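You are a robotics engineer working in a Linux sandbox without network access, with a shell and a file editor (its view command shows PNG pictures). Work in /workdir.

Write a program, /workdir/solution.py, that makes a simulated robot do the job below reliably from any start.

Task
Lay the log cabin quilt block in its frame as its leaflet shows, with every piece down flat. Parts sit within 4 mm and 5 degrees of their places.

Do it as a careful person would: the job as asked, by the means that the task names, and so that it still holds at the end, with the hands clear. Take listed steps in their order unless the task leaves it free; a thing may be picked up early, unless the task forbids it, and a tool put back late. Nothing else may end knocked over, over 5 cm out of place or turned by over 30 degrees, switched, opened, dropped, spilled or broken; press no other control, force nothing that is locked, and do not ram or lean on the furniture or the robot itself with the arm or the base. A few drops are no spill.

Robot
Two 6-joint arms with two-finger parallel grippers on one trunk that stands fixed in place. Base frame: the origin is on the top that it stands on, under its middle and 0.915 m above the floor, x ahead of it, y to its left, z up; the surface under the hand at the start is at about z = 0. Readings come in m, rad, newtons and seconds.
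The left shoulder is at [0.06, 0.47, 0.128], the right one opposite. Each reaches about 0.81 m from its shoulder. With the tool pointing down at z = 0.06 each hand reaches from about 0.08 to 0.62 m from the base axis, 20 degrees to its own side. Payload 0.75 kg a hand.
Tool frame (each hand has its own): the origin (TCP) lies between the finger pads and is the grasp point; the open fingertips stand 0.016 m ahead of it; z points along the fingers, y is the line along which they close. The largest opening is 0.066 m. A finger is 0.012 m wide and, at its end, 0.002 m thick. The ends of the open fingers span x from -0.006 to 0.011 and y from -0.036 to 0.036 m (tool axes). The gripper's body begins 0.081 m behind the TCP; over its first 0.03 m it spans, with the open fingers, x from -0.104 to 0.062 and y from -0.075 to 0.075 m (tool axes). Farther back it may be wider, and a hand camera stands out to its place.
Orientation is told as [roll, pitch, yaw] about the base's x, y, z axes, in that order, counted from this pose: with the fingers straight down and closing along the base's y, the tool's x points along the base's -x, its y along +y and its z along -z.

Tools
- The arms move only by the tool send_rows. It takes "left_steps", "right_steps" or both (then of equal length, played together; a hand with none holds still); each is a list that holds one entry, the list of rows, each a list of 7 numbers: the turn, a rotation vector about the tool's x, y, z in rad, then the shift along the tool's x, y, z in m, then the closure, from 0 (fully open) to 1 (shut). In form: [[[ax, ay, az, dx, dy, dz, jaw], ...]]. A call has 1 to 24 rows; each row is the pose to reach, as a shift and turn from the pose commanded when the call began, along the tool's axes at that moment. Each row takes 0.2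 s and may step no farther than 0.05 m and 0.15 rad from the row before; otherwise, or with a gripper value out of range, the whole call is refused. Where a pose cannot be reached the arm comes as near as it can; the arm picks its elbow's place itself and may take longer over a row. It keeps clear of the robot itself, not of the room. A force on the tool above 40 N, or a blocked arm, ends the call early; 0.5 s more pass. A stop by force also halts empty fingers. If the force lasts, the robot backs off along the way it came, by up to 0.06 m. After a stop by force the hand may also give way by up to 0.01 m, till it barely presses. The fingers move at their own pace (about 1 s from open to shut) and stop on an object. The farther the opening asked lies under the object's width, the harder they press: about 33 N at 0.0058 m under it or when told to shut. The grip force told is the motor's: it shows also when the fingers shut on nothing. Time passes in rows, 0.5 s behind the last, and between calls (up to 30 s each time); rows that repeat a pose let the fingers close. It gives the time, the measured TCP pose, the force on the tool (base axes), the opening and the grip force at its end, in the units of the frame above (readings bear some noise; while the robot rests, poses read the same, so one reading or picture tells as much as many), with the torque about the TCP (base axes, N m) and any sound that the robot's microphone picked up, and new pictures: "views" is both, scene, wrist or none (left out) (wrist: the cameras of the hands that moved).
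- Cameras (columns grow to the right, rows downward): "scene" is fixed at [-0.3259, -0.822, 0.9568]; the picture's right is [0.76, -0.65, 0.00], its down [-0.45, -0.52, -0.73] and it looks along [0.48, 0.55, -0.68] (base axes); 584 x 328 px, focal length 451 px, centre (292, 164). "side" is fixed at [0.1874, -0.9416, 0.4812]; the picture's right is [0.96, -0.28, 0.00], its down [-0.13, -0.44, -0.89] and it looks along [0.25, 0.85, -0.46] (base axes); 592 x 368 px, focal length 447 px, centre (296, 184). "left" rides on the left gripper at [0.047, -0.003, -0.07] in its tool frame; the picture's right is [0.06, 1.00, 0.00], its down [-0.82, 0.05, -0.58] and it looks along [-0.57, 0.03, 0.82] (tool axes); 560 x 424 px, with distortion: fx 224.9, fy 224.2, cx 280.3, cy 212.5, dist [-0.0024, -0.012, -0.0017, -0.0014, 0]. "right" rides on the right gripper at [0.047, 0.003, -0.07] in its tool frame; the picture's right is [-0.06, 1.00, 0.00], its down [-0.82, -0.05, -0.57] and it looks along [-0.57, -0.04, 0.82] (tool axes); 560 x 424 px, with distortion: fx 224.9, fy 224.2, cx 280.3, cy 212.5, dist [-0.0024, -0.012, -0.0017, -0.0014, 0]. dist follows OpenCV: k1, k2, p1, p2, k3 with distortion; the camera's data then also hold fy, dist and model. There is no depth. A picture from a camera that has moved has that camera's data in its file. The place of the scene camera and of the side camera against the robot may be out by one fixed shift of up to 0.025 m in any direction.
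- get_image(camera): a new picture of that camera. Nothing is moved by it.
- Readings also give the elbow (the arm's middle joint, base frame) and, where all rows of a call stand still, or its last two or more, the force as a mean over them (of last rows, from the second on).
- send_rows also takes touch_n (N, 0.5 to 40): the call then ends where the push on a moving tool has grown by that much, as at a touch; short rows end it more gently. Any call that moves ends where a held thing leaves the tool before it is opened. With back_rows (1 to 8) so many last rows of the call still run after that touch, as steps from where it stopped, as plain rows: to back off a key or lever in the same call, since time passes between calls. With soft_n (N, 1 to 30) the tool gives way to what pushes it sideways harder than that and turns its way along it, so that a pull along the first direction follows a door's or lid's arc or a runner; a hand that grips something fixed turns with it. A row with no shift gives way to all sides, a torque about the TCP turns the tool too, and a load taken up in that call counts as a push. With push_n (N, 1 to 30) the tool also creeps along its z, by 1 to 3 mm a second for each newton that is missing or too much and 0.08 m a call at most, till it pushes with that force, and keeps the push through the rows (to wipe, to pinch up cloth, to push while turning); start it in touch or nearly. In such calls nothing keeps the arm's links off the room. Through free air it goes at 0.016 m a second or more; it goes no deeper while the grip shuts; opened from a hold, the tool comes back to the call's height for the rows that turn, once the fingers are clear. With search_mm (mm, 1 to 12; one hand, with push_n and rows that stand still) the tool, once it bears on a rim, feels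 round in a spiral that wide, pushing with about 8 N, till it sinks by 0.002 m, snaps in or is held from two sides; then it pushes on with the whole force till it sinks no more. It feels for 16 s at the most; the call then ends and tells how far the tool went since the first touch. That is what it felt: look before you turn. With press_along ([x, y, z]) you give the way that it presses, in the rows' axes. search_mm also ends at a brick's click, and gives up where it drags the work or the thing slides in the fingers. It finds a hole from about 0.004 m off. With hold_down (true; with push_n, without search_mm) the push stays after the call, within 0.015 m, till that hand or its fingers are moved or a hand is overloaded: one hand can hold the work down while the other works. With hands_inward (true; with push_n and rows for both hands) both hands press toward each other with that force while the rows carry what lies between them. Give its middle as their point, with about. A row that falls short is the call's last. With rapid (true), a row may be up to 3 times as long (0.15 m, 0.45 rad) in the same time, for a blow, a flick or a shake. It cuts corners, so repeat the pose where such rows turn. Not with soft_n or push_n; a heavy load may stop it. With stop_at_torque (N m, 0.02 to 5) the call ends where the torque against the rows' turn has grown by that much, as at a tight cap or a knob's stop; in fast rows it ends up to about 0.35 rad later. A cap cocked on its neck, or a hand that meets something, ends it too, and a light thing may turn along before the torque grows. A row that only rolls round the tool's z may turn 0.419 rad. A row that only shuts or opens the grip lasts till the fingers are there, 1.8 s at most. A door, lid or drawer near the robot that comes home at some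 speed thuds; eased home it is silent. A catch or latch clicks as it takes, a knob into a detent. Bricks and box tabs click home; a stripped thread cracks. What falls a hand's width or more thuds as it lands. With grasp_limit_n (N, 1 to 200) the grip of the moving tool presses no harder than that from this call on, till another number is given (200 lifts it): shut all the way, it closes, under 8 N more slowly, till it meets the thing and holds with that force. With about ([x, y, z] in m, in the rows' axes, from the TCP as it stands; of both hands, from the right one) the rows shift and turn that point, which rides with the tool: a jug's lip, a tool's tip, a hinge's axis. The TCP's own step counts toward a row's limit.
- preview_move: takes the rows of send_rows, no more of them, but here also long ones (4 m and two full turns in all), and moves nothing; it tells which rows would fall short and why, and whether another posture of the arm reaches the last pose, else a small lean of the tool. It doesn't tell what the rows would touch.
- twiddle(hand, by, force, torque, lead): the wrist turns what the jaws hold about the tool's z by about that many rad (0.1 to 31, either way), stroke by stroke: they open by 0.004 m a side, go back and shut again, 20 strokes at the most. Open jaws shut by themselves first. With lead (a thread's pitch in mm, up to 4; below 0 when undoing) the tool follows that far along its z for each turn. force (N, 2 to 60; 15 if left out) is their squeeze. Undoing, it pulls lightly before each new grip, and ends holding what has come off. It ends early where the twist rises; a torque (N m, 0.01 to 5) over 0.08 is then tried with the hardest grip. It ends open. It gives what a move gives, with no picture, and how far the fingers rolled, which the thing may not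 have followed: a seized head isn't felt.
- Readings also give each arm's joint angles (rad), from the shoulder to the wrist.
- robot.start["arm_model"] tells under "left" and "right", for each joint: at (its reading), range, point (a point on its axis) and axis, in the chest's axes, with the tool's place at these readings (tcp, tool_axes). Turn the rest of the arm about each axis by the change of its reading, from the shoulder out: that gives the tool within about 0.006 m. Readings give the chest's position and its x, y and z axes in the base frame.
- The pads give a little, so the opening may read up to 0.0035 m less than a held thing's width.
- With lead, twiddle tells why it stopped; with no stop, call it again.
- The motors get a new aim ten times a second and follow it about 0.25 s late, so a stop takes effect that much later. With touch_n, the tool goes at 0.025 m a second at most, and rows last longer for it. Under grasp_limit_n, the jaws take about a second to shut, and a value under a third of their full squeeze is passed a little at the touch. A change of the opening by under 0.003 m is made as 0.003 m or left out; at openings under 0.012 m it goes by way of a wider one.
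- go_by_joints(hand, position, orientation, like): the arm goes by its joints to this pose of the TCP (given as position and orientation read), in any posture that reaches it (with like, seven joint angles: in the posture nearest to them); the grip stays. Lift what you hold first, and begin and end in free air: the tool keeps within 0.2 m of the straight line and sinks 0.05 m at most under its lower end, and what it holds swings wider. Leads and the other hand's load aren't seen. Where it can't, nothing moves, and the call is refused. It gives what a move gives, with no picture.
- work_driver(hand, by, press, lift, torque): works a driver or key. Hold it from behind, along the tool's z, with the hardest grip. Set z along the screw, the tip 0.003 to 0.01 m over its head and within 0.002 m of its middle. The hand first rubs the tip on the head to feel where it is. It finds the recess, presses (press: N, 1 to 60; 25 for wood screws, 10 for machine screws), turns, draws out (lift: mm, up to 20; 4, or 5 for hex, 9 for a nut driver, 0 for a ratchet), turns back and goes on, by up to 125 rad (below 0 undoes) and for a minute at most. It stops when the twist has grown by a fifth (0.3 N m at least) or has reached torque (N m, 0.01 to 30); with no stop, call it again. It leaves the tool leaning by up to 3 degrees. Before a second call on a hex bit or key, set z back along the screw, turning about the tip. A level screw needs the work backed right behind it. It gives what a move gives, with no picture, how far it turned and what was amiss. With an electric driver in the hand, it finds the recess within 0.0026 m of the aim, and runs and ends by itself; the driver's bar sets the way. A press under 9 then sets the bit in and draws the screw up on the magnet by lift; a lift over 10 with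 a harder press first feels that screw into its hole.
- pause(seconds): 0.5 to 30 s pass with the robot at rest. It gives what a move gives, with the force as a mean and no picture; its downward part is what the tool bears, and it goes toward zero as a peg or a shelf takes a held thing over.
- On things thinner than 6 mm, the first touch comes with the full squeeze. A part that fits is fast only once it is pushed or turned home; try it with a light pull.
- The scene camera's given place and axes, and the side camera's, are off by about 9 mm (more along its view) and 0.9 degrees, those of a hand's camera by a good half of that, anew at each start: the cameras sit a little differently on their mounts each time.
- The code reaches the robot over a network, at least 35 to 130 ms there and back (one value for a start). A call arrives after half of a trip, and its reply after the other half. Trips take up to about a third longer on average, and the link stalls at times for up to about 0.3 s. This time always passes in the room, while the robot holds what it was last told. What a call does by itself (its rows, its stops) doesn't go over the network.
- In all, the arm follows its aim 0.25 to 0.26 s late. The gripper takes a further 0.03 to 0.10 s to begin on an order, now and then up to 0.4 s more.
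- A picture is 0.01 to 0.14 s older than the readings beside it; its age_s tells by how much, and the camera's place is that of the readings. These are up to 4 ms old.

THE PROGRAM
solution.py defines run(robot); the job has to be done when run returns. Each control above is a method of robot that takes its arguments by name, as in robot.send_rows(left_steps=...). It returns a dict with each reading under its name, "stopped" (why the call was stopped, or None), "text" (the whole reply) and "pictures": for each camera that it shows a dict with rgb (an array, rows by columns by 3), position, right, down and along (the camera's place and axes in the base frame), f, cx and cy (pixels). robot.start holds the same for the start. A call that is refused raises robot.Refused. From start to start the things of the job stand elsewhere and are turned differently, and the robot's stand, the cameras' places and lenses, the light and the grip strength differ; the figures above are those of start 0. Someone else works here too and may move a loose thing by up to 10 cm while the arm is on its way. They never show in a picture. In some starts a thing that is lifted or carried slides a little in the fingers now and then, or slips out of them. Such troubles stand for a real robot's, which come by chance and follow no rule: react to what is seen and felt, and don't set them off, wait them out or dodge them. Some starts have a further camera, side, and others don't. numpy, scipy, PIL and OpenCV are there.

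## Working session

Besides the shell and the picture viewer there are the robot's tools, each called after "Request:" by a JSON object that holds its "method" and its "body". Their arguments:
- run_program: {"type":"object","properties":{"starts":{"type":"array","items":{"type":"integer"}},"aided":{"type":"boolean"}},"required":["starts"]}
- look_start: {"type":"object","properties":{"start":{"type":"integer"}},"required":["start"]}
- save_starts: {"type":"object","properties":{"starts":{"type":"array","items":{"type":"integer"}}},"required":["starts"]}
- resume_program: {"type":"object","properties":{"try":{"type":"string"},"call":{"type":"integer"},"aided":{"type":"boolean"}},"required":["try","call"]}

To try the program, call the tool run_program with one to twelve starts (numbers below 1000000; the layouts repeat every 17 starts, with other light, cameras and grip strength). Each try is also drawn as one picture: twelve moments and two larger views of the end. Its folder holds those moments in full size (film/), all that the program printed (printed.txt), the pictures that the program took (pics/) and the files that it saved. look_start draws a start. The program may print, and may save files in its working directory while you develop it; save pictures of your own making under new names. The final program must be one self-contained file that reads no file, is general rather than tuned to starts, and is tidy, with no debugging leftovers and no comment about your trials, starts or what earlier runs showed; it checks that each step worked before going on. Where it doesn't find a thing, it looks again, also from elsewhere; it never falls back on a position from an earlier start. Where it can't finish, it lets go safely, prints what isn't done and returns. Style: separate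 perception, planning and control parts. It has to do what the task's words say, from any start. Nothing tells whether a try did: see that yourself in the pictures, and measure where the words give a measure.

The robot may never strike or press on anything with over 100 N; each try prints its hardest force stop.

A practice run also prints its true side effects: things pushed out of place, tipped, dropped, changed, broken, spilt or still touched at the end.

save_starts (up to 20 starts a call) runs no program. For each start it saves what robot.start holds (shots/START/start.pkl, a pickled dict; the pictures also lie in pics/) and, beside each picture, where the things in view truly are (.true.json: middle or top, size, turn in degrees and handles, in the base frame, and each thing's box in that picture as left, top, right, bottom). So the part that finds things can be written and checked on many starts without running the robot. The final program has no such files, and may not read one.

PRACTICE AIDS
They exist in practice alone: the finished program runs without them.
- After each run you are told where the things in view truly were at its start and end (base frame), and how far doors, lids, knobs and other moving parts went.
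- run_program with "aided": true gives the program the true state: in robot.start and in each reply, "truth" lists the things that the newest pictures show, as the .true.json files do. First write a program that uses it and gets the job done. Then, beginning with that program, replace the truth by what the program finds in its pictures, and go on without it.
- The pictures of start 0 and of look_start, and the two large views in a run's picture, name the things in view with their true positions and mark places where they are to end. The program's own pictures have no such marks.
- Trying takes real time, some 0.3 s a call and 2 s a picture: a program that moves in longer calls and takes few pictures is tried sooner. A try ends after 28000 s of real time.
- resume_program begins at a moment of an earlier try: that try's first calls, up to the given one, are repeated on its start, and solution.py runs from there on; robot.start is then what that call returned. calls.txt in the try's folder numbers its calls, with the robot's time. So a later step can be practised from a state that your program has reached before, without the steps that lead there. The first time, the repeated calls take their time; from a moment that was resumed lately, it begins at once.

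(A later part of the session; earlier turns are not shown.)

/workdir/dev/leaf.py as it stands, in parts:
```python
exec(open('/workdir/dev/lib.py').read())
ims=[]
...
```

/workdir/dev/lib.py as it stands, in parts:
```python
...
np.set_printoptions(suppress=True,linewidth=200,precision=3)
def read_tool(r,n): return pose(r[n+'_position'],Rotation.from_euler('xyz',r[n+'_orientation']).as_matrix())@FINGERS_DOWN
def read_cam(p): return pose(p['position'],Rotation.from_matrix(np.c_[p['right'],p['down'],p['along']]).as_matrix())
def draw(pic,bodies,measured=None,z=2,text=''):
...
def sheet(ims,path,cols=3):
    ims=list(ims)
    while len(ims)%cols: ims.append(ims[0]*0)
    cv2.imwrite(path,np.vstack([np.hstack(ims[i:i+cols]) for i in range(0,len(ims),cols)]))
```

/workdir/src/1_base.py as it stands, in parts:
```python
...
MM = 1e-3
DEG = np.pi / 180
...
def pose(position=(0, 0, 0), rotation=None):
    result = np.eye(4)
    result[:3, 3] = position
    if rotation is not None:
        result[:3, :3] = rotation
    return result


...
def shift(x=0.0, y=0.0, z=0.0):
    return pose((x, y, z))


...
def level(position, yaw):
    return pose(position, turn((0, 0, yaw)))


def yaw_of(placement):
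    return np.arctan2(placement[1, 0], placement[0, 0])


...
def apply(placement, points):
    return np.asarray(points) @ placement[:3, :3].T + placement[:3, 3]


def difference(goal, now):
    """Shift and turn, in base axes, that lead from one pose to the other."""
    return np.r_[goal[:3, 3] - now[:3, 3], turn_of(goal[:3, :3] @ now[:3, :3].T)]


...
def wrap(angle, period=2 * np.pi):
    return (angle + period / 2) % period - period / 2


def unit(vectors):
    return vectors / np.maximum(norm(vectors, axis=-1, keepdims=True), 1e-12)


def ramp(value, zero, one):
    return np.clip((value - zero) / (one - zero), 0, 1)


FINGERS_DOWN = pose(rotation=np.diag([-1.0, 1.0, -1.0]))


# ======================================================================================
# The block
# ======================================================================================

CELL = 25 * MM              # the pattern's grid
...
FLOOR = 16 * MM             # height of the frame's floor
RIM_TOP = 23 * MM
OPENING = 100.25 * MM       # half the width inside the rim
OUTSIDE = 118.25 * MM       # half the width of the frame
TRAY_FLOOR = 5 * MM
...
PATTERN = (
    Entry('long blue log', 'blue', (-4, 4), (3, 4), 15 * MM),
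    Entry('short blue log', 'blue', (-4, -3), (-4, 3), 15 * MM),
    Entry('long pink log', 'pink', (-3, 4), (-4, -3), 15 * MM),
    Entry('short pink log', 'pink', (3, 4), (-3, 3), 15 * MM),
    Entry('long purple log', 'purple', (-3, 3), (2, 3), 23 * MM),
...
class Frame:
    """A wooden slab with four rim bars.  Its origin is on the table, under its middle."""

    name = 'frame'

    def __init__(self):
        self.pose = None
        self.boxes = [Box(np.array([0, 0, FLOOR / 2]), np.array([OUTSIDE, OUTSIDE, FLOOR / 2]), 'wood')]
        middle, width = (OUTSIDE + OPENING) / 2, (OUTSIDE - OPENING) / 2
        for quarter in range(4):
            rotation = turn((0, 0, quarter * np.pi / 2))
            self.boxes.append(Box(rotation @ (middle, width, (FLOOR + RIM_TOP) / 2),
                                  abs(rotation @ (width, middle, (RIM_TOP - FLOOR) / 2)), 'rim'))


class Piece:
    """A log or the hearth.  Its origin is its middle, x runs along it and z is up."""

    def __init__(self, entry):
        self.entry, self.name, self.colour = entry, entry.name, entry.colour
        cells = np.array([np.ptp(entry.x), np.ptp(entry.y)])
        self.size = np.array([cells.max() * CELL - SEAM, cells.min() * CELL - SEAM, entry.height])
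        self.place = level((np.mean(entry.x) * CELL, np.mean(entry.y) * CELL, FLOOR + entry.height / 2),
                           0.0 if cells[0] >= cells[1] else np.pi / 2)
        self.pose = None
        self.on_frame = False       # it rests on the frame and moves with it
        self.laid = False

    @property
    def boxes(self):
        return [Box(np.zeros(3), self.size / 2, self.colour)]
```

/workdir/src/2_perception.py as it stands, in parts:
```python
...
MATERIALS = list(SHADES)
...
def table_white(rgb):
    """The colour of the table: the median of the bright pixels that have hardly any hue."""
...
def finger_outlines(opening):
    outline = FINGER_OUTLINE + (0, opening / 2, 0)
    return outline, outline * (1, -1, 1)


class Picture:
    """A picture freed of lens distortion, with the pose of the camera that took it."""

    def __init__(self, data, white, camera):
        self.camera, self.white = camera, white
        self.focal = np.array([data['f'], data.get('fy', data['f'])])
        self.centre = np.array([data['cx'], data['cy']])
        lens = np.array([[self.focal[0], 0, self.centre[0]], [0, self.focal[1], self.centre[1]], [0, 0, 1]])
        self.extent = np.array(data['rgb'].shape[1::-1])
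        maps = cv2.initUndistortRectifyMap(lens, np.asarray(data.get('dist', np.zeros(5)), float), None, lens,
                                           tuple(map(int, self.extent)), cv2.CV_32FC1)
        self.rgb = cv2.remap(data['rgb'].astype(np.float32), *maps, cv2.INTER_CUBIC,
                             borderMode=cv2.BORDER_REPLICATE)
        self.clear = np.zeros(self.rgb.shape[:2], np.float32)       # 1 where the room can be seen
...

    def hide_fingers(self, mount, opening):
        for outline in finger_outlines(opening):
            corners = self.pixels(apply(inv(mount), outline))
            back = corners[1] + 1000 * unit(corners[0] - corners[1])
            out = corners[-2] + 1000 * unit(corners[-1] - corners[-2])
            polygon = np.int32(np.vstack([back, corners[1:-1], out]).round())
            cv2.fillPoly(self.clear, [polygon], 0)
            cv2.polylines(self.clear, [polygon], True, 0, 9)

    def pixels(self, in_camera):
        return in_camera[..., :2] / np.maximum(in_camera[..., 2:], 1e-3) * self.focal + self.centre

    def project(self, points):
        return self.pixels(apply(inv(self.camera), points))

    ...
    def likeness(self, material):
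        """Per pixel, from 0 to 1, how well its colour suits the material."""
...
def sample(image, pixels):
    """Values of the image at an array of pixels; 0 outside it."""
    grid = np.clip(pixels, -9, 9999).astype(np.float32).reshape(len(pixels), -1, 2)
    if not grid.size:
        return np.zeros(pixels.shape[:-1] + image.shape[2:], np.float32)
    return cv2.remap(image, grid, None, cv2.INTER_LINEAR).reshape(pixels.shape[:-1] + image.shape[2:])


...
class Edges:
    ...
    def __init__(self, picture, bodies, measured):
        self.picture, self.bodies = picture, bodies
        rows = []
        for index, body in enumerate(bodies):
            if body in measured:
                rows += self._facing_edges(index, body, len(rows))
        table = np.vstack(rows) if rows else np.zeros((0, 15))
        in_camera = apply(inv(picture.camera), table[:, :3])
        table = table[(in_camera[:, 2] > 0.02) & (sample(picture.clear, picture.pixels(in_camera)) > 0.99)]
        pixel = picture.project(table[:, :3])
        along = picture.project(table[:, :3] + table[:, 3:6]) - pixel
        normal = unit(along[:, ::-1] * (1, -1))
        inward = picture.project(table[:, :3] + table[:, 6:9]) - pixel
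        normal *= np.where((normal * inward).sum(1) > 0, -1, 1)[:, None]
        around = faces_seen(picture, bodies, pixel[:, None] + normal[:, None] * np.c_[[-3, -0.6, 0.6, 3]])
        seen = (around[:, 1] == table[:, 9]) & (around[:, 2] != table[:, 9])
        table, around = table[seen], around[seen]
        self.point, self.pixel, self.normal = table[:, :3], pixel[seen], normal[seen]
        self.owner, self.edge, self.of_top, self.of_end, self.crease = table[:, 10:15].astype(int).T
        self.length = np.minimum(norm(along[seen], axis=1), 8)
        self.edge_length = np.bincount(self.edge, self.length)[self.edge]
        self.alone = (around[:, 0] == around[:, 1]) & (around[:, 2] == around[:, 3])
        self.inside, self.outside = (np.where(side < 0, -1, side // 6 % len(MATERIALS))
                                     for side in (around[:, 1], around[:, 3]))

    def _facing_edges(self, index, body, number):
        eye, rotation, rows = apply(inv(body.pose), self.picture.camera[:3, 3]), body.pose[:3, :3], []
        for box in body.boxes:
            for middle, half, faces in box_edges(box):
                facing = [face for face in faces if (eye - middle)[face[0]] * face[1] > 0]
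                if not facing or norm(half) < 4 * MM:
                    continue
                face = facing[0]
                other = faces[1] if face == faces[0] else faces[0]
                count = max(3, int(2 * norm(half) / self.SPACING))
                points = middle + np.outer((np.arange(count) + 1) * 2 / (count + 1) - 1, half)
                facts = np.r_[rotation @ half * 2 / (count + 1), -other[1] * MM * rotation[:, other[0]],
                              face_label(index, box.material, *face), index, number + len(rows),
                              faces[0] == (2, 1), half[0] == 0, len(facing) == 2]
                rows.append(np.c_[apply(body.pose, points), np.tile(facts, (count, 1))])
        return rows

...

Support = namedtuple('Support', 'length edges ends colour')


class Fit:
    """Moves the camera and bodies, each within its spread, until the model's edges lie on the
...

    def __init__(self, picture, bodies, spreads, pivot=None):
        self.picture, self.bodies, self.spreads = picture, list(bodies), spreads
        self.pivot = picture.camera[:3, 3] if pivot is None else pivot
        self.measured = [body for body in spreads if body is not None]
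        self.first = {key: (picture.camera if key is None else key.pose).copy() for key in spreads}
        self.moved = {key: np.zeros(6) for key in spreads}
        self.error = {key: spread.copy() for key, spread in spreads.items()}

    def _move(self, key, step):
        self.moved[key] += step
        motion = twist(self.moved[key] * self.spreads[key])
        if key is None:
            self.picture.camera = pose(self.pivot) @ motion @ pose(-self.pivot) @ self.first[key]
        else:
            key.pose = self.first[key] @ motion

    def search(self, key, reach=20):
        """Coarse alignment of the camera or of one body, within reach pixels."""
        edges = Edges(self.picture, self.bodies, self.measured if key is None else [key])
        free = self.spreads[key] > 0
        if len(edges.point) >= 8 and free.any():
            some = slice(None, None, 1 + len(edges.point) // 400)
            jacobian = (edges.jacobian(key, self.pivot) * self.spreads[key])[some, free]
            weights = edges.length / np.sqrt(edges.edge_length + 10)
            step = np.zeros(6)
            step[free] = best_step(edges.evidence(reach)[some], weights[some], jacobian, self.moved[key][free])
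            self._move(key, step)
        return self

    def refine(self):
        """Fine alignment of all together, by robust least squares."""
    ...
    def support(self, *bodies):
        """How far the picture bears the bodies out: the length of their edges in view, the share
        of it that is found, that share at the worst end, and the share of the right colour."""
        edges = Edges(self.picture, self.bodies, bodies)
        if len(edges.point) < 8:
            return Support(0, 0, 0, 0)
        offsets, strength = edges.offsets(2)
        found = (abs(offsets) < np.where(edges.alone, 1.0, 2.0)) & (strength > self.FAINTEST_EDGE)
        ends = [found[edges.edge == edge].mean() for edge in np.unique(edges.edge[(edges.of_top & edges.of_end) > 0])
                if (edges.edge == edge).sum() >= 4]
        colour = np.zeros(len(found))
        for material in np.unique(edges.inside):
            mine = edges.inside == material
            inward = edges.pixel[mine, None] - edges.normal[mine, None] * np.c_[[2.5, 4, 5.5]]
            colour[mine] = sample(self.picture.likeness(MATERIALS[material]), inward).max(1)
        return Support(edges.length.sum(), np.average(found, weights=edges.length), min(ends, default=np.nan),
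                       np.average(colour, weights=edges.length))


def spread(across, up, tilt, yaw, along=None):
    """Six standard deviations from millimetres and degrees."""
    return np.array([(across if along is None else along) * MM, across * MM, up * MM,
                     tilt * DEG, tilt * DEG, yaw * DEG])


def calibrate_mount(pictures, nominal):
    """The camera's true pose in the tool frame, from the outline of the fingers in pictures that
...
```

```bash
cd /workdir && python3 - <<'E'
import re
s=open('src/2_perception.py').read()
s=s.replace('''    def hide_fingers(self, mount, opening):
        for outline in finger_outlines(opening):
            corners = self.pixels(apply(inv(mount), outline))
            back = corners[1] + 1000 * unit(corners[0] - corners[1])
            out = corners[-2] + 1000 * unit(corners[-1] - corners[-2])
            polygon = np.int32(np.vstack([back, corners[1:-1], out]).round())
            cv2.fillPoly(self.clear, [polygon], 0)
            cv2.polylines(self.clear, [polygon], True, 0, 9)
''','''    @property
    def tool(self):
        return self.camera @ inv(self.mount)

    def _hide(self, corners, margin):
        polygon = np.int32(corners.round())
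        cv2.fillPoly(self.clear, [polygon], 0)
        cv2.polylines(self.clear, [polygon], True, 0, 2 * margin + 1)

    def hide_fingers(self, opening):
        for outline in finger_outlines(opening):
            corners = self.pixels(apply(inv(self.mount), outline))
            back = corners[1] + 1000 * unit(corners[0] - corners[1])
            out = corners[-2] + 1000 * unit(corners[-1] - corners[-2])
            self._hide(np.vstack([back, corners[1:-1], out]), 4)

    def hide_piece(self, piece):
        self._hide(cv2.convexHull(np.float32(self.project(piece.corners()))), 3)
''')
s=s.replace('''    """A picture freed of lens distortion, with the pose of the camera that took it."""

    def __init__(self, data, white, camera):
        self.camera, self.white = camera, white
''','''    """A hand camera's picture, freed of lens distortion, with the camera's pose."""

    def __init__(self, data, white, tool, mount):
        self.camera, self.mount = tool @ mount, mount
''')
s=s.replace('''        seen = (around[:, 1] == table[:, 9]) & (around[:, 2] != table[:, 9])
''','''        looks = np.where(around < 0, -1, around % (6 * len(MATERIALS)))     # faces that look alike show no edge
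        seen = (around[:, 1] == table[:, 9]) & (looks[:, 1] != looks[:, 2])
''')
s=s.replace('''                if not facing or norm(half) < 4 * MM:
''','''                in_shadow = isinstance(body, Frame) and box.material == 'wood' and faces[0] == (2, -1)
                if not facing or in_shadow or norm(half) < 4 * MM:
''')
s=s.replace('''        of it that is found, that share at the worst end, and the share of the right colour."""''','''        of it that is found, that share at each end in view, and the share of the right colour."""''')
s=s.replace("return Support(0, 0, 0, 0)","return Support(0, 0, [], 0)")
s=s.replace('''np.average(found, weights=edges.length), min(ends, default=np.nan),
''','''np.average(found, weights=edges.length), ends,
''')
s=s.replace('''Support = namedtuple('Support', 'length edges ends colour')
''','''class Support(namedtuple('Support', 'length edges ends colour')):
    def confirms(self, ends=0):
        """The picture shows the body there, and at least so many of its ends."""
        return (self.length > 60 and self.edges > 0.62 and self.colour > 0.5
                and len(self.ends) >= ends and all(end > 0.4 for end in self.ends))
''')
s=s.replace("def __init__(self, picture, bodies, spreads, pivot=None):","def __init__(self, picture, bodies, spreads, pivot=None):")
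s=s.replace('''        self.pivot = picture.camera[:3, 3] if pivot is None else pivot
''','''        self.pivot = picture.tool[:3, 3] if pivot is None else pivot
''')
s=s.replace('''    def search(self, key, reach=20):''','''    def undo(self):
        for key in self.spreads:
            self._move(key, -self.moved[key])

    def search(self, key, reach=20):''')
open('src/2_perception.py','w').write(s)
s=open('src/1_base.py').read()
s=s.replace('''        self.laid = False

''','''        self.flat = True            # it rests on its underside, not aslant
        self.laid = False

    def corners(self):
        return apply(self.pose, (np.indices((2, 2, 2)).reshape(3, -1).T - 0.5) * self.size)

''')
open('src/1_base.py','w').write(s)
E
cat > src/3_scene.py <<'E'


class HandCamera:
    """Turns the robot's replies into pictures, once it knows how it sits on the hand."""

    def __init__(self, side, start):
        self.side, data = side, start['pictures'][side]
        axes = Rotation.from_matrix(np.c_[data['right'], data['down'], data['along']]).as_matrix()
        self.mount = inv(read_tool(start, side)) @ pose(data['position'], axes)
        self.white = table_white(data['rgb'])

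    def picture(self, reply, tool):
        picture = Picture(reply['pictures'][self.side], self.white, tool, self.mount)
        picture.hide_fingers(reply[self.side + '_opening'])
        return picture

    def calibrate(self, replies):
        self.white = np.median([table_white(reply['pictures'][self.side]['rgb']) for reply in replies], axis=0)
        views = [(self.picture(reply, pose()), reply[self.side + '_opening']) for reply in replies]
        mount, share = calibrate_mount(views, self.mount)
        if share > 0.7:
            self.mount = mount
        return share > 0.7


class TopView:
    """What a picture shows, laid out as seen from straight above, for matching outlines."""

    def __init__(self, picture, step):
        self.picture, self.step = picture, step
        eye, ahead = picture.camera[:3, 3], picture.camera[:3, 2]
        axis = self._axis(max(0.3, 1.1 * eye[2]))
        self.grid = eye[:2] + eye[2] * ahead[:2] + np.dstack(np.meshgrid(axis, axis, indexing='ij'))

    def _axis(self, radius):
        return np.arange(-(radius // self.step), radius // self.step + 1) * self.step

    def layer(self, image, height):
        return sample(image, self.picture.project(np.dstack([self.grid, np.full(self.grid.shape[:2], height)])))

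    def matches(self, terms, radius, period, count):
        """The best (score, position, yaw) for a sum of terms (layer, stencil(x, y), weight)."""
        x, y = np.meshgrid(self._axis(radius), self._axis(radius), indexing='ij')
        yaws = np.arange(-period / 2, period / 2, 5 * DEG)
        scores = np.zeros((len(yaws),) + self.grid.shape[:2], np.float32)
        for score, cos, sin in zip(scores, np.cos(yaws), np.sin(yaws)):
            for layer, stencil, weight in terms:
                kernel = np.float32(stencil(abs(cos * x + sin * y), abs(cos * y - sin * x)))
                score += cv2.filter2D(layer, -1, weight * kernel / kernel.sum(), borderType=cv2.BORDER_CONSTANT)
        best = scores.max(0)
        peaks = np.argwhere((best == cv2.dilate(best, np.ones((9, 9)))) & (best > 0.15))
        return [(best[row, column], self.grid[row, column], yaws[scores[:, row, column].argmax()])
                for row, column in sorted(peaks, key=lambda peak: -best[tuple(peak)])[:count]]


def frame_candidates(picture):
    """Poses at which a square of dark rim shows.  Their height makes up for the camera's error."""
    def band(inner, outer):
        return lambda x, y: (inner <= np.maximum(x, y)) & (np.maximum(x, y) < outer)

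    view, found = TopView(picture, 4 * MM), []
    for height in np.array([-0.07, 0, 0.07]) * picture.camera[2, 3]:
        rim, wood = (view.layer(picture.likeness(material) * picture.clear, RIM_TOP + height)
                     for material in ('rim', 'wood'))
        terms = [(rim, band(OPENING, OUTSIDE), 1), (rim, band(OUTSIDE + 6 * MM, OUTSIDE + 20 * MM), -0.5),
                 (rim, band(OPENING - 20 * MM, OPENING - 6 * MM), -0.5), (wood, band(0, OPENING), 0.3)]
        found += [(score, level((*position, height), yaw))
                  for score, position, yaw in view.matches(terms, 0.19, np.pi / 2, 1)]
    return [placement for _, placement in sorted(found, key=lambda match: -match[0])]


def piece_candidates(picture, piece, base):
    """Poses at which the piece's colour fills its outline, if it lies at the height base."""
    view = TopView(picture, 3 * MM)
    length, width, height = piece.size
    levels = (base + 0.2 * height, base + height)
    clear = np.minimum(*(view.layer(picture.clear, z) for z in levels))
    filled = np.minimum(*(view.layer(picture.likeness(piece.colour), z) for z in levels)) * clear

    def inside(x, y, margin=0.0):
        return (x < length / 2 + margin) & (y < width / 2 + margin)

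    terms = [(1.5 * filled - 0.5 * clear, inside, 1),
             (filled, lambda x, y: inside(x, y, 12 * MM) & (y > width / 2 + 3 * MM), -0.5),
             (filled, lambda x, y: inside(x, y, 12 * MM) & (x > length / 2 + 3 * MM) & (y < width / 2), -0.5)]
    return [level((*position, base + height / 2), yaw)
            for _, position, yaw in view.matches(terms, length / 2 + 25 * MM, np.pi, 3)]


def freedom(piece, along, across, up, tilt):
    """A piece's spread, from how many millimetres its middle may shift and its ends may swing."""
    half = piece.size[0] / 2
    return np.array([along, across, up, tilt / max(half, 0.05), tilt / half, across / half]) * MM


class Scene:
    """Where the frame and the pieces are.

    The arm's readings err differently from place to place.  So each picture corrects the hand's
    tilt and height by the table, and moves the things in view to where they lie from the hand.
    """

    CLOSE_BY = spread(2, 1.5, 0.5, 0.6)     # doubt about the camera's pose after a short move
    AFAR = spread(7, 4, 1.2, 2)             # and after a long one
    UNKNOWN = spread(10, 12, 3, 4)

    def __init__(self):
        self.frame = Frame()
        self.pieces = [Piece(entry) for entry in PATTERN]
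        self.held = None

    def bodies(self):
        return [body for body in [self.frame] + self.pieces if body.pose is not None and body is not self.held]

    def on_frame(self):
        return [body for body in self.bodies() if body.on_frame]

    def group(self, body):
        """The bodies whose positions are known together with this one's."""
        if body.on_frame:
            return self.on_frame()
        return [other for other in self.bodies()
                if not other.on_frame and norm(other.pose[:2, 3] - body.pose[:2, 3]) < 0.25]

    @staticmethod
    def _carry(bodies, motion):
        for body in bodies:
            body.pose = motion @ body.pose

    def _keep_hand_in_place(self, picture, expected, group):
        """Hands the level part of the camera's fitted motion over to the things in view."""
        fitted = picture.tool
        motion = level((*expected[:2, 3], 0), -difference(fitted, expected)[5]) @ shift(*-fitted[:2, 3])
        picture.camera = motion @ picture.camera
        self._carry(group, motion)

    def _spreads(self, group):
        return {body: np.zeros(6) if body is self.frame else
                freedom(body, 0.4, 0.3, 0, 0) if body.laid else freedom(body, 2, 1.5, 1.5, 0 if body.flat else 2)
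                for body in group}

    def follow(self, picture, body, doubt, own=None, ends=0):
        """Aligns the picture with a body that should be about where it was, and with its group.
        own is the body's spread within the group.  Tells whether the body is there."""
        expected, group = picture.tool, self.group(body)
        spreads = {None: doubt, **self._spreads(group)}
        if own is not None:
            spreads[body] = own
        fit = Fit(picture, self.bodies(), spreads)
        if doubt is not self.CLOSE_BY:
            fit.search(None, 35)
        fit.search(None, 14).search(body, 16).refine()
        support = fit.support(*group)._replace(ends=[]) if body is self.frame else fit.support(body)
        if not support.confirms(ends):
            fit.undo()
            return False
        self._keep_hand_in_place(picture, expected, group)
        return True

    def follow_held(self, picture, grip):
        """The held piece's pose in the tool frame, or None if it is not about where grip says."""
        piece = self.held
        for own in (freedom(piece, 2, 0.7, 1, 2), freedom(piece, 10, 1, 2, 12)):
            piece.pose = picture.tool @ grip
            fit = Fit(picture, self.bodies() + [piece], {piece: own}).search(piece, 24).refine()
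            if fit.support(piece).confirms(ends=1):
                picture.hide_piece(piece)
                return inv(picture.tool) @ piece.pose
        return None

    def find_frame(self, picture):
        """Looks for the frame all over the picture; what rests on it goes along."""
        frame, expected = self.frame, picture.tool
        before = {body: body.pose for body in self.on_frame()}
        last = before.get(frame, pose())
        for candidate in frame_candidates(picture):
            picture.camera = shift(z=-candidate[2, 3]) @ expected @ picture.mount
            yaw = yaw_of(last) + wrap(yaw_of(candidate) - yaw_of(last), np.pi / 2)
            frame.pose = level((*candidate[:2, 3], 0), yaw)
            for body in before:
                body.pose = frame.pose @ inv(last) @ before[body]
            group = self.on_frame()
            fit = Fit(picture, self.bodies(), {None: self.UNKNOWN, **self._spreads(group)}, frame.pose[:3, 3])
            support = fit.search(None, 25).search(None, 10).refine().support(*group)
            if support.length > 600 and support._replace(ends=[]).confirms():
                self._keep_hand_in_place(picture, expected, group)
                return True
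        picture.camera, frame.pose = expected @ picture.mount, None
        for body in before:
            body.pose = before[body]
        return False

    def find_piece(self, picture, piece, anyhow=False):
        """Looks for the piece all over the picture: lying flat on a tray, or else lying anyhow."""
        piece.pose = None
        others = self.bodies()
        guesses = [(TRAY_FLOOR, True)]
        if anyhow:
            guesses += [(FLOOR, True), (0.035, True), (0.012, False), (0.03, False)]
        best, best_merit = None, 0
        for base, flat in guesses:
            for piece.pose in piece_candidates(picture, piece, base):
                fit = Fit(picture, others + [piece], {piece: freedom(piece, 6, 5, 6, 0 if flat else 12)})
                support = fit.search(piece, 20).search(piece, 8).refine().support(piece)
                merit = support.edges + 0.3 * support.colour + 0.04 * flat
                if support.confirms(ends=2) and merit > best_merit and not self._taken(piece, others):
                    best, best_merit = (piece.pose, flat), merit
        piece.pose, piece.flat = best or (None, True)
        if best:
            piece.on_frame = (self.frame.pose is not None and
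                              abs(apply(inv(self.frame.pose), piece.pose[:3, 3])[:2]).max() < OUTSIDE)
        return best is not None

    @staticmethod
    def _taken(piece, others):
        """Whether the piece's middle would lie within another piece of its colour."""
        return any((abs(apply(inv(other.pose), piece.pose[:3, 3])) < other.size / 2).all()
                   for other in others if isinstance(other, Piece) and other.colour == piece.colour)
E
python3 - <<'E'
s=open('/workdir/src/1_base.py').read()
s=s.replace("""    name = 'frame'
""","""    name = 'frame'
    on_frame = True
""")
s=s.replace('''FINGERS_DOWN = pose(rotation=np.diag([-1.0, 1.0, -1.0]))
''','''FINGERS_DOWN = pose(rotation=np.diag([-1.0, 1.0, -1.0]))


def read_tool(reply, side):
    rotation = Rotation.from_euler('xyz', reply[side + '_orientation']).as_matrix()
    return pose(reply[side + '_position'], rotation) @ FINGERS_DOWN
''')
open('/workdir/src/1_base.py','w').write(s)
s=open('/workdir/dev/lib.py').read()
s=s.replace("def read_tool(r,n): return pose(r[n+'_position'],Rotation.from_euler('xyz',r[n+'_orientation']).as_matrix())@FINGERS_DOWN\n","")
open('/workdir/dev/lib.py','w').write(s)
E
cat > dev/t2.py <<'E'
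exec(open('/workdir/dev/lib.py').read())
ims=[]
for i in range(17):
    r=pickle.load(open(f'shots/{i}/start.pkl','rb'))
    T={}
    for f in glob.glob(f'shots/{i}/pics/*.true.json'):
        for t in json.load(open(f))['things']: T[t['name']]=t
    for n in('left','right'):
        t0=time.time();cam=HandCamera(n,r);cam.calibrate([r]);pic=cam.picture(r,read_tool(r,n));S=Scene();t1=time.time()
        ok=S.find_frame(pic);t2=time.time()
        out=f'{i} {n[0]} '+(str(((S.frame.pose[:2,3]-T['quilt block frame']['centre'][:2])*1e3).round()) if ok else 'NOFRAME')
        for p in S.pieces:
            if S.find_piece(pic,p):
                d=norm(p.pose[:2,3]-T[p.name]['centre'][:2])*1e3
                out+=f' {p.name[0]}{p.colour[:2]}:{d:.0f}'+('!!!' if d>35 else '')
        print(out,round(t2-t1,1),round(time.time()-t2,1))
        ims.append(draw(pic,S.bodies(),z=1,text=f'{i}'))
sheet(ims[:12],'v/r.png',4)
E
python3 dev/t2.py
```

```text
0 l [ 5. -1.] spi:4 0.5 3.4
0 r [ 4. -4.] spu:11 lye:12 sye:15 sgr:13 lcr:9 rre:15 0.6 6.4
1 l [16. -3.] 0.5 3.3
1 r [14. -2.] lpu:194!!! lye:149!!! lgr:145!!! rre:7 0.6 6.4
2 l [-1.  5.] spi:11 0.5 5.1
2 r [ 1. -0.] lye:3 lgr:5 lcr:3 0.5 6.0
3 l [9. 0.] spi:13 0.6 4.9
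3 r [ 10. -12.] lpu:18 spu:14 lye:129!!! lgr:160!!! rre:14 0.8 9.1
4 l [-2. -2.] 0.5 3.7
4 r [14.  2.] lpu:7 lye:8 lgr:9 scr:601!!! 0.6 6.0
5 l [-3. -9.] lpi:54!!! 0.5 4.5
5 r [19. -6.] 0.6 5.7
6 l [ 2. -6.] lpi:5 spi:6 0.5 4.7
6 r [9. 4.] lye:5 sye:10 rre:13 0.7 6.6
7 l [8. 8.] 0.5 3.8
7 r [-0. -1.] lpu:197!!! lye:106!!! sgr:14 lcr:15 rre:20 0.7 8.4
8 l [15. -1.] 0.7 4.3
8 r [ 7. 38.] spu:166!!! lye:31 lgr:36!!! 0.6 6.7
9 l [ 1. -6.] spi:6 0.8 6.0
9 r [17. 47.] lpu:21 lye:19 lgr:13 scr:576!!! 0.9 10.8
10 l [-0. 12.] 0.7 5.6
10 r [13. -6.] lpu:14 0.7 4.5
11 l [-23.  -7.] 0.7 4.6
11 r [4. 5.] lye:8 sye:10 lcr:8 rre:7 0.8 8.3
12 l [-2. -9.] spi:15 0.7 8.2
12 r [12. -3.] lpu:6 lye:9 lgr:7 lcr:7 1.2 11.3
13 l [ 6. -7.] 0.6 3.6
13 r [ 9. -6.] lye:12 lgr:20 scr:539!!! 0.5 5.4
14 l [13.  1.] 0.7 4.6
14 r [ 5. -7.] lpu:11 spu:8 lye:10 sye:9 lgr:139!!! rre:9 0.7 7.1
15 l [16.  5.] 0.5 3.0
15 r [  7. -10.] lpu:191!!! lye:131!!! lgr:31 sgr:22 rre:30 0.6 6.9
16 l [  8. -11.] sgr:567!!! 0.5 5.2
16 r NOFRAME lgr:6 lcr:8 0.7 5.1
```

```bash
cd /workdir && cat > dev/t2b.py <<'E'
exec(open('/workdir/dev/lib.py').read())
ims=[]
for i,n in((1,'right'),(3,'right'),(4,'right'),(5,'left'),(7,'right'),(8,'right'),(9,'right'),(16,'left'),(16,'right')):
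    r=pickle.load(open(f'shots/{i}/start.pkl','rb'))
    cam=HandCamera(n,r);cam.calibrate([r]);pic=cam.picture(r,read_tool(r,n));S=Scene()
    ok=S.find_frame(pic)
    for p in S.pieces:
        if S.find_piece(pic,p): print(i,p.name,p.pose[:3,3],round(yaw_of(p.pose)/DEG),Fit(pic,S.bodies(),{p:np.zeros(6)}).support(p))
    ims.append(draw(pic,S.bodies(),z=1,text=f'{i}'))
sheet(ims,'v/r.png',3)
E
python3 dev/t2b.py | sed 's/np.float64//g' | cut -c1-200
```

```text
1 long purple log [ 0.296 -0.326  0.013] -5 Support(length=(399.3938782718534), edges=(0.8340050875570194), ends=[(1.0), (1.0)], colour=(0.8542030624584988))
1 long yellow log [ 0.252 -0.447  0.01 ] -5 Support(length=(412.24779667990776), edges=(0.8325293328679656), ends=[(1.0), (0.75)], colour=(0.7492861364505491))
1 long green log [ 0.267 -0.383  0.02 ] -5 Support(length=(326.51981405274444), edges=(0.7963394482700241), ends=[(0.5), (1.0)], colour=(0.7561976423224017))
1 red hearth square [ 0.234 -0.502  0.024] -4 Support(length=(230.14107290973521), edges=(0.8732102096454213), ends=[(0.875), (0.6666666666666666)], colour=(0.9290793043912097))
3 long purple log [ 0.369 -0.525  0.018] -8 Support(length=(334.38490408018697), edges=(0.973717396729829), ends=[(0.875), (1.0)], colour=(0.9724283452448331))
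3 short purple log [ 0.3   -0.331  0.015] -8 Support(length=(311.71906529260855), edges=(0.9636983985174378), ends=[(1.0), (1.0)], colour=(0.9957135551095609))
3 long yellow log [ 0.281 -0.451  0.018] -8 Support(length=(341.7014198942601), edges=(0.8677757116106454), ends=[(0.625), (1.0)], colour=(0.8039445661640926))
3 long green log [ 0.254 -0.387  0.018] -8 Support(length=(299.39961069254304), edges=(0.8314344762204289), ends=[(0.875), (1.0)], colour=(0.6991533176956486))
3 red hearth square [ 0.236 -0.506  0.025] -8 Support(length=(288.4179195352819), edges=(0.9441675526957718), ends=[(0.9375), (1.0)], colour=(0.9301710907277289))
4 long purple log [ 0.389 -0.485  0.024] 7 Support(length=(463.0924061320683), edges=(0.9692840226540937), ends=[(1.0), (1.0)], colour=(0.992662939851794))
4 long yellow log [ 0.381 -0.364  0.023] 8 Support(length=(376.81369984777587), edges=(1.0), ends=[(1.0), (1.0)], colour=(0.9966647197621652))
4 long green log [ 0.402 -0.425  0.023] 8 Support(length=(300.63385048180106), edges=(0.9190297451664768), ends=[(0.5), (1.0)], colour=(0.9993423556052935))
4 short cream log [ 0.384 -0.304  0.018] 8 Support(length=(182.5893524505147), edges=(0.7582820160241198), ends=[(0.75), (1.0)], colour=(0.9784648205549524))
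5 long pink log [0.269 0.225 0.015] 2 Support(length=(565.5540384620597), edges=(0.8341045869366744), ends=[(1.0), (0.625)], colour=(0.7106889354623299))
7 long purple log [ 0.323 -0.288  0.01 ] -9 Support(length=(340.97571926367414), edges=(0.9316342567736111), ends=[(0.875), (1.0)], colour=(0.8652237412947983))
7 long yellow log [ 0.292 -0.403  0.017] -9 Support(length=(332.0688071648417), edges=(0.8704473859163501), ends=[(0.625), (1.0)], colour=(0.8039654764487546))
7 short green log [ 0.277 -0.339  0.022] -9 Support(length=(234.15136409525115), edges=(0.9833996052702537), ends=[(0.75), (1.0)], colour=(0.9898931462467611))
7 long cream log [ 0.44  -0.304  0.023] -9 Support(length=(166.62779078255753), edges=(0.9952464865834606), ends=[(1.0), (1.0)], colour=(0.964102288783583))
7 red hearth square [ 0.247 -0.458  0.023] -9 Support(length=(273.77831499409757), edges=(0.980520854521401), ends=[(0.9375), (1.0)], colour=(0.9488430907061819))
8 short purple log [ 0.379 -0.419  0.014] 15 Support(length=(389.78026120593773), edges=(0.6356798855853629), ends=[(1.0), (0.5)], colour=(0.9938972734227398))
8 long yellow log [ 0.357 -0.314  0.002] 15 Support(length=(375.24991727546984), edges=(0.9824372842017585), ends=[(1.0), (1.0)], colour=(1.0))
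8 long green log [ 0.383 -0.363  0.014] 15 Support(length=(304.34090076970415), edges=(0.7533467022688793), ends=[(1.0), (0.875)], colour=(0.9840906613287932))
9 long purple log [ 0.342 -0.491  0.033] 0 Support(length=(366.0392591995334), edges=(0.9249931865739727), ends=[(0.5), (1.0)], colour=(1.0))
9 long yellow log [ 0.353 -0.37   0.04 ] -1 Support(length=(213.94742501652152), edges=(1.0), ends=[(1.0), (1.0)], colour=(1.0))
9 long green log [ 0.373 -0.433  0.021] 1 Support(length=(240.8549675244666), edges=(0.9099992913755316), ends=[(1.0), (0.5)], colour=(0.9999585263398085))
9 short cream log [ 0.37  -0.304  0.029] -1 Support(length=(155.58099615571544), edges=(0.7389813068317482), ends=[(0.875), (1.0)], colour=(0.9836856547865388))
16 short green log [0.53  0.113 0.024] 85 Support(length=(182.7217693066703), edges=(0.7824180245687532), ends=[(0.875), (1.0)], colour=(0.5668882387315729))
16 long green log [ 0.405 -0.418  0.02 ] 8 Support(length=(346.2891173875297), edges=(0.9843819312972187), ends=[(1.0), (1.0)], colour=(0.9968173869564565))
16 long cream log [ 0.402 -0.297  0.018] 8 Support(length=(277.27834833774244), edges=(0.9834457366041582), ends=[(1.0), (1.0)], colour=(0.9968275983289815))
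```

View /workdir/v/r.png

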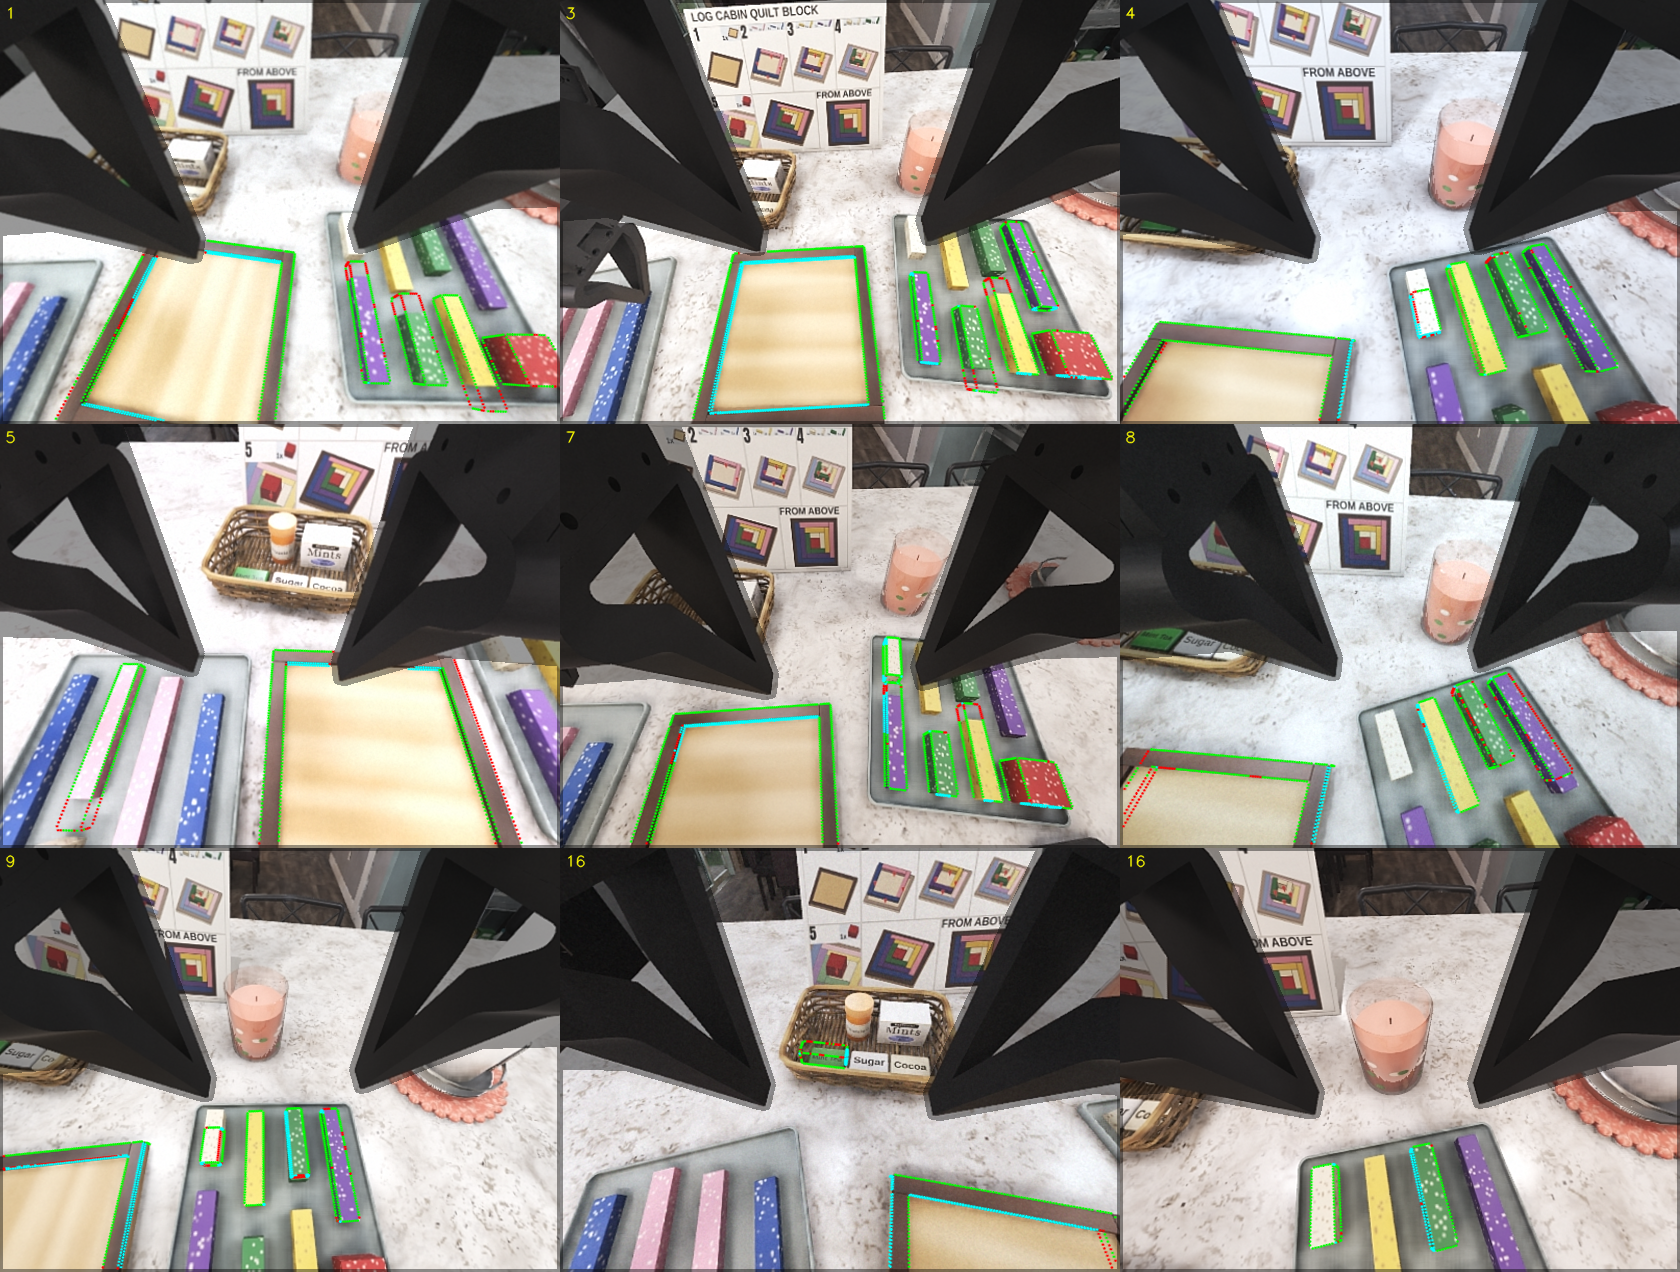

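```bash
cd /workdir && python3 - <<'E'
s=open('src/2_perception.py').read()
a=s.index("        ends = [found[edges.edge == edge]")
b=s.index("def spread(")
s=s[:a]+'''        across = edges.normal[:, None] * np.c_[[2.5, 4, 5.5]]
        inside, outside = edges.pixel[:, None] - across, edges.pixel[:, None] + across
        colour = np.zeros(len(found))
        for material in np.unique(edges.inside):
            mine = edges.inside == material
            colour[mine] = sample(self.picture.likeness(MATERIALS[material]), inside[mine]).max(1)
        ends = []
        for edge in np.unique(edges.edge[(edges.of_top & edges.of_end) > 0]):
            mine = edges.edge == edge
            if mine.sum() >= 4:
                within, beyond = (np.median(sample(self.picture.rgb, side[mine]), axis=(0, 1))
                                  for side in (inside, outside))
                ends.append(found[mine].mean() * colour[mine].mean() * ramp(norm(within - beyond), 8, 18))
        return Support(edges.length.sum(), np.average(found, weights=edges.length), ends,
                       np.average(colour, weights=edges.length))


'''+s[b:]
s=s.replace('''    def confirms(self, ends=0):
        """The picture shows the body there, and at least so many of its ends."""
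        return (self.length > 60 and self.edges > 0.62 and self.colour > 0.5
                and len(self.ends) >= ends and all(end > 0.4 for end in self.ends))
''','''    def confirms(self, ends=0, share=0.65):
        """The picture shows the body there, with at least so many ends and that share of its edges."""
        return (self.length > 60 and self.edges > share and self.colour > share - 0.1
                and len(self.ends) >= ends and all(end > 0.35 for end in self.ends))
''')
open('src/2_perception.py','w').write(s)
s=open('src/3_scene.py').read()
s=s.replace("if support.length > 600 and support._replace(ends=[]).confirms():","if support.length > 1000 and support._replace(ends=[]).confirms(share=0.78):")
s=s.replace("support.confirms(ends=2) and merit","support.confirms(ends=2, share=0.8) and merit")
s=s.replace("(best > 0.15))","(best > 0.25))")
open('src/3_scene.py','w').write(s)
E
python3 dev/t2.py
```

```text
0 l [ 5. -1.] spi:4 0.5 3.3
0 r [ 4. -4.] spu:11 lye:12 sye:15 sgr:13 rre:15 0.6 5.7
1 l [16. -3.] 0.5 3.3
1 r [14. -2.] spu:3 sye:4 sgr:2 rre:7 0.6 6.3
2 l [-1.  5.] spi:11 0.5 4.9
2 r NOFRAME lye:8 lgr:11 lcr:8 0.7 5.7
3 l [9. 0.] spi:13 0.5 4.4
3 r [ 10. -12.] lpu:18 spu:14 sye:12 sgr:12 rre:14 0.7 7.5
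4 l [-2. -2.] 0.5 4.0
4 r NOFRAME lpu:8 lye:10 lgr:9 lcr:11 0.7 5.3
5 l [-3. -9.] spi:9 0.5 4.8
5 r [19. -6.] 0.8 5.9
6 l [ 2. -6.] lpi:5 spi:6 0.7 4.3
6 r [9. 4.] lye:5 sye:10 rre:13 0.6 5.6
7 l [8. 8.] 0.5 3.2
7 r [-0. -1.] spu:11 sye:17 sgr:14 lcr:15 rre:20 0.6 7.6
8 l [15. -1.] 0.6 3.3
8 r NOFRAME lpu:18 lye:16 lgr:16 lcr:14 0.7 6.0
9 l [ 1. -6.] spi:6 0.7 4.3
9 r NOFRAME lye:24 lgr:23 0.7 7.4
10 l NOFRAME 0.6 3.1Traceback (most recent call last):
  File "/workdir/dev/t2.py", line 17, in <module>
    ims.append(draw(pic,S.bodies(),z=1,text=f'{i}'))
               ~~~~^^^^^^^^^^^^^^^^^^^^^^^^^^^^^^^^
  File "<string>", line 8, in draw
  File "/workdir/src/2_perception.py", line 158, in __init__
    table = table[(in_camera[:, 2] > 0.02) & (sample(picture.clear, picture.pixels(in_camera)) > 0.99)]
                                              ~~~~~~^^^^^^^^^^^^^^^^^^^^^^^^^^^^^^^^^^^^^^^^^^
  File "/workdir/src/2_perception.py", line 107, in sample
    grid = np.clip(pixels, -9, 9999).astype(np.float32).reshape(len(pixels), -1, 2)
ValueError: cannot reshape array of size 0 into shape (0,newaxis,2)
```

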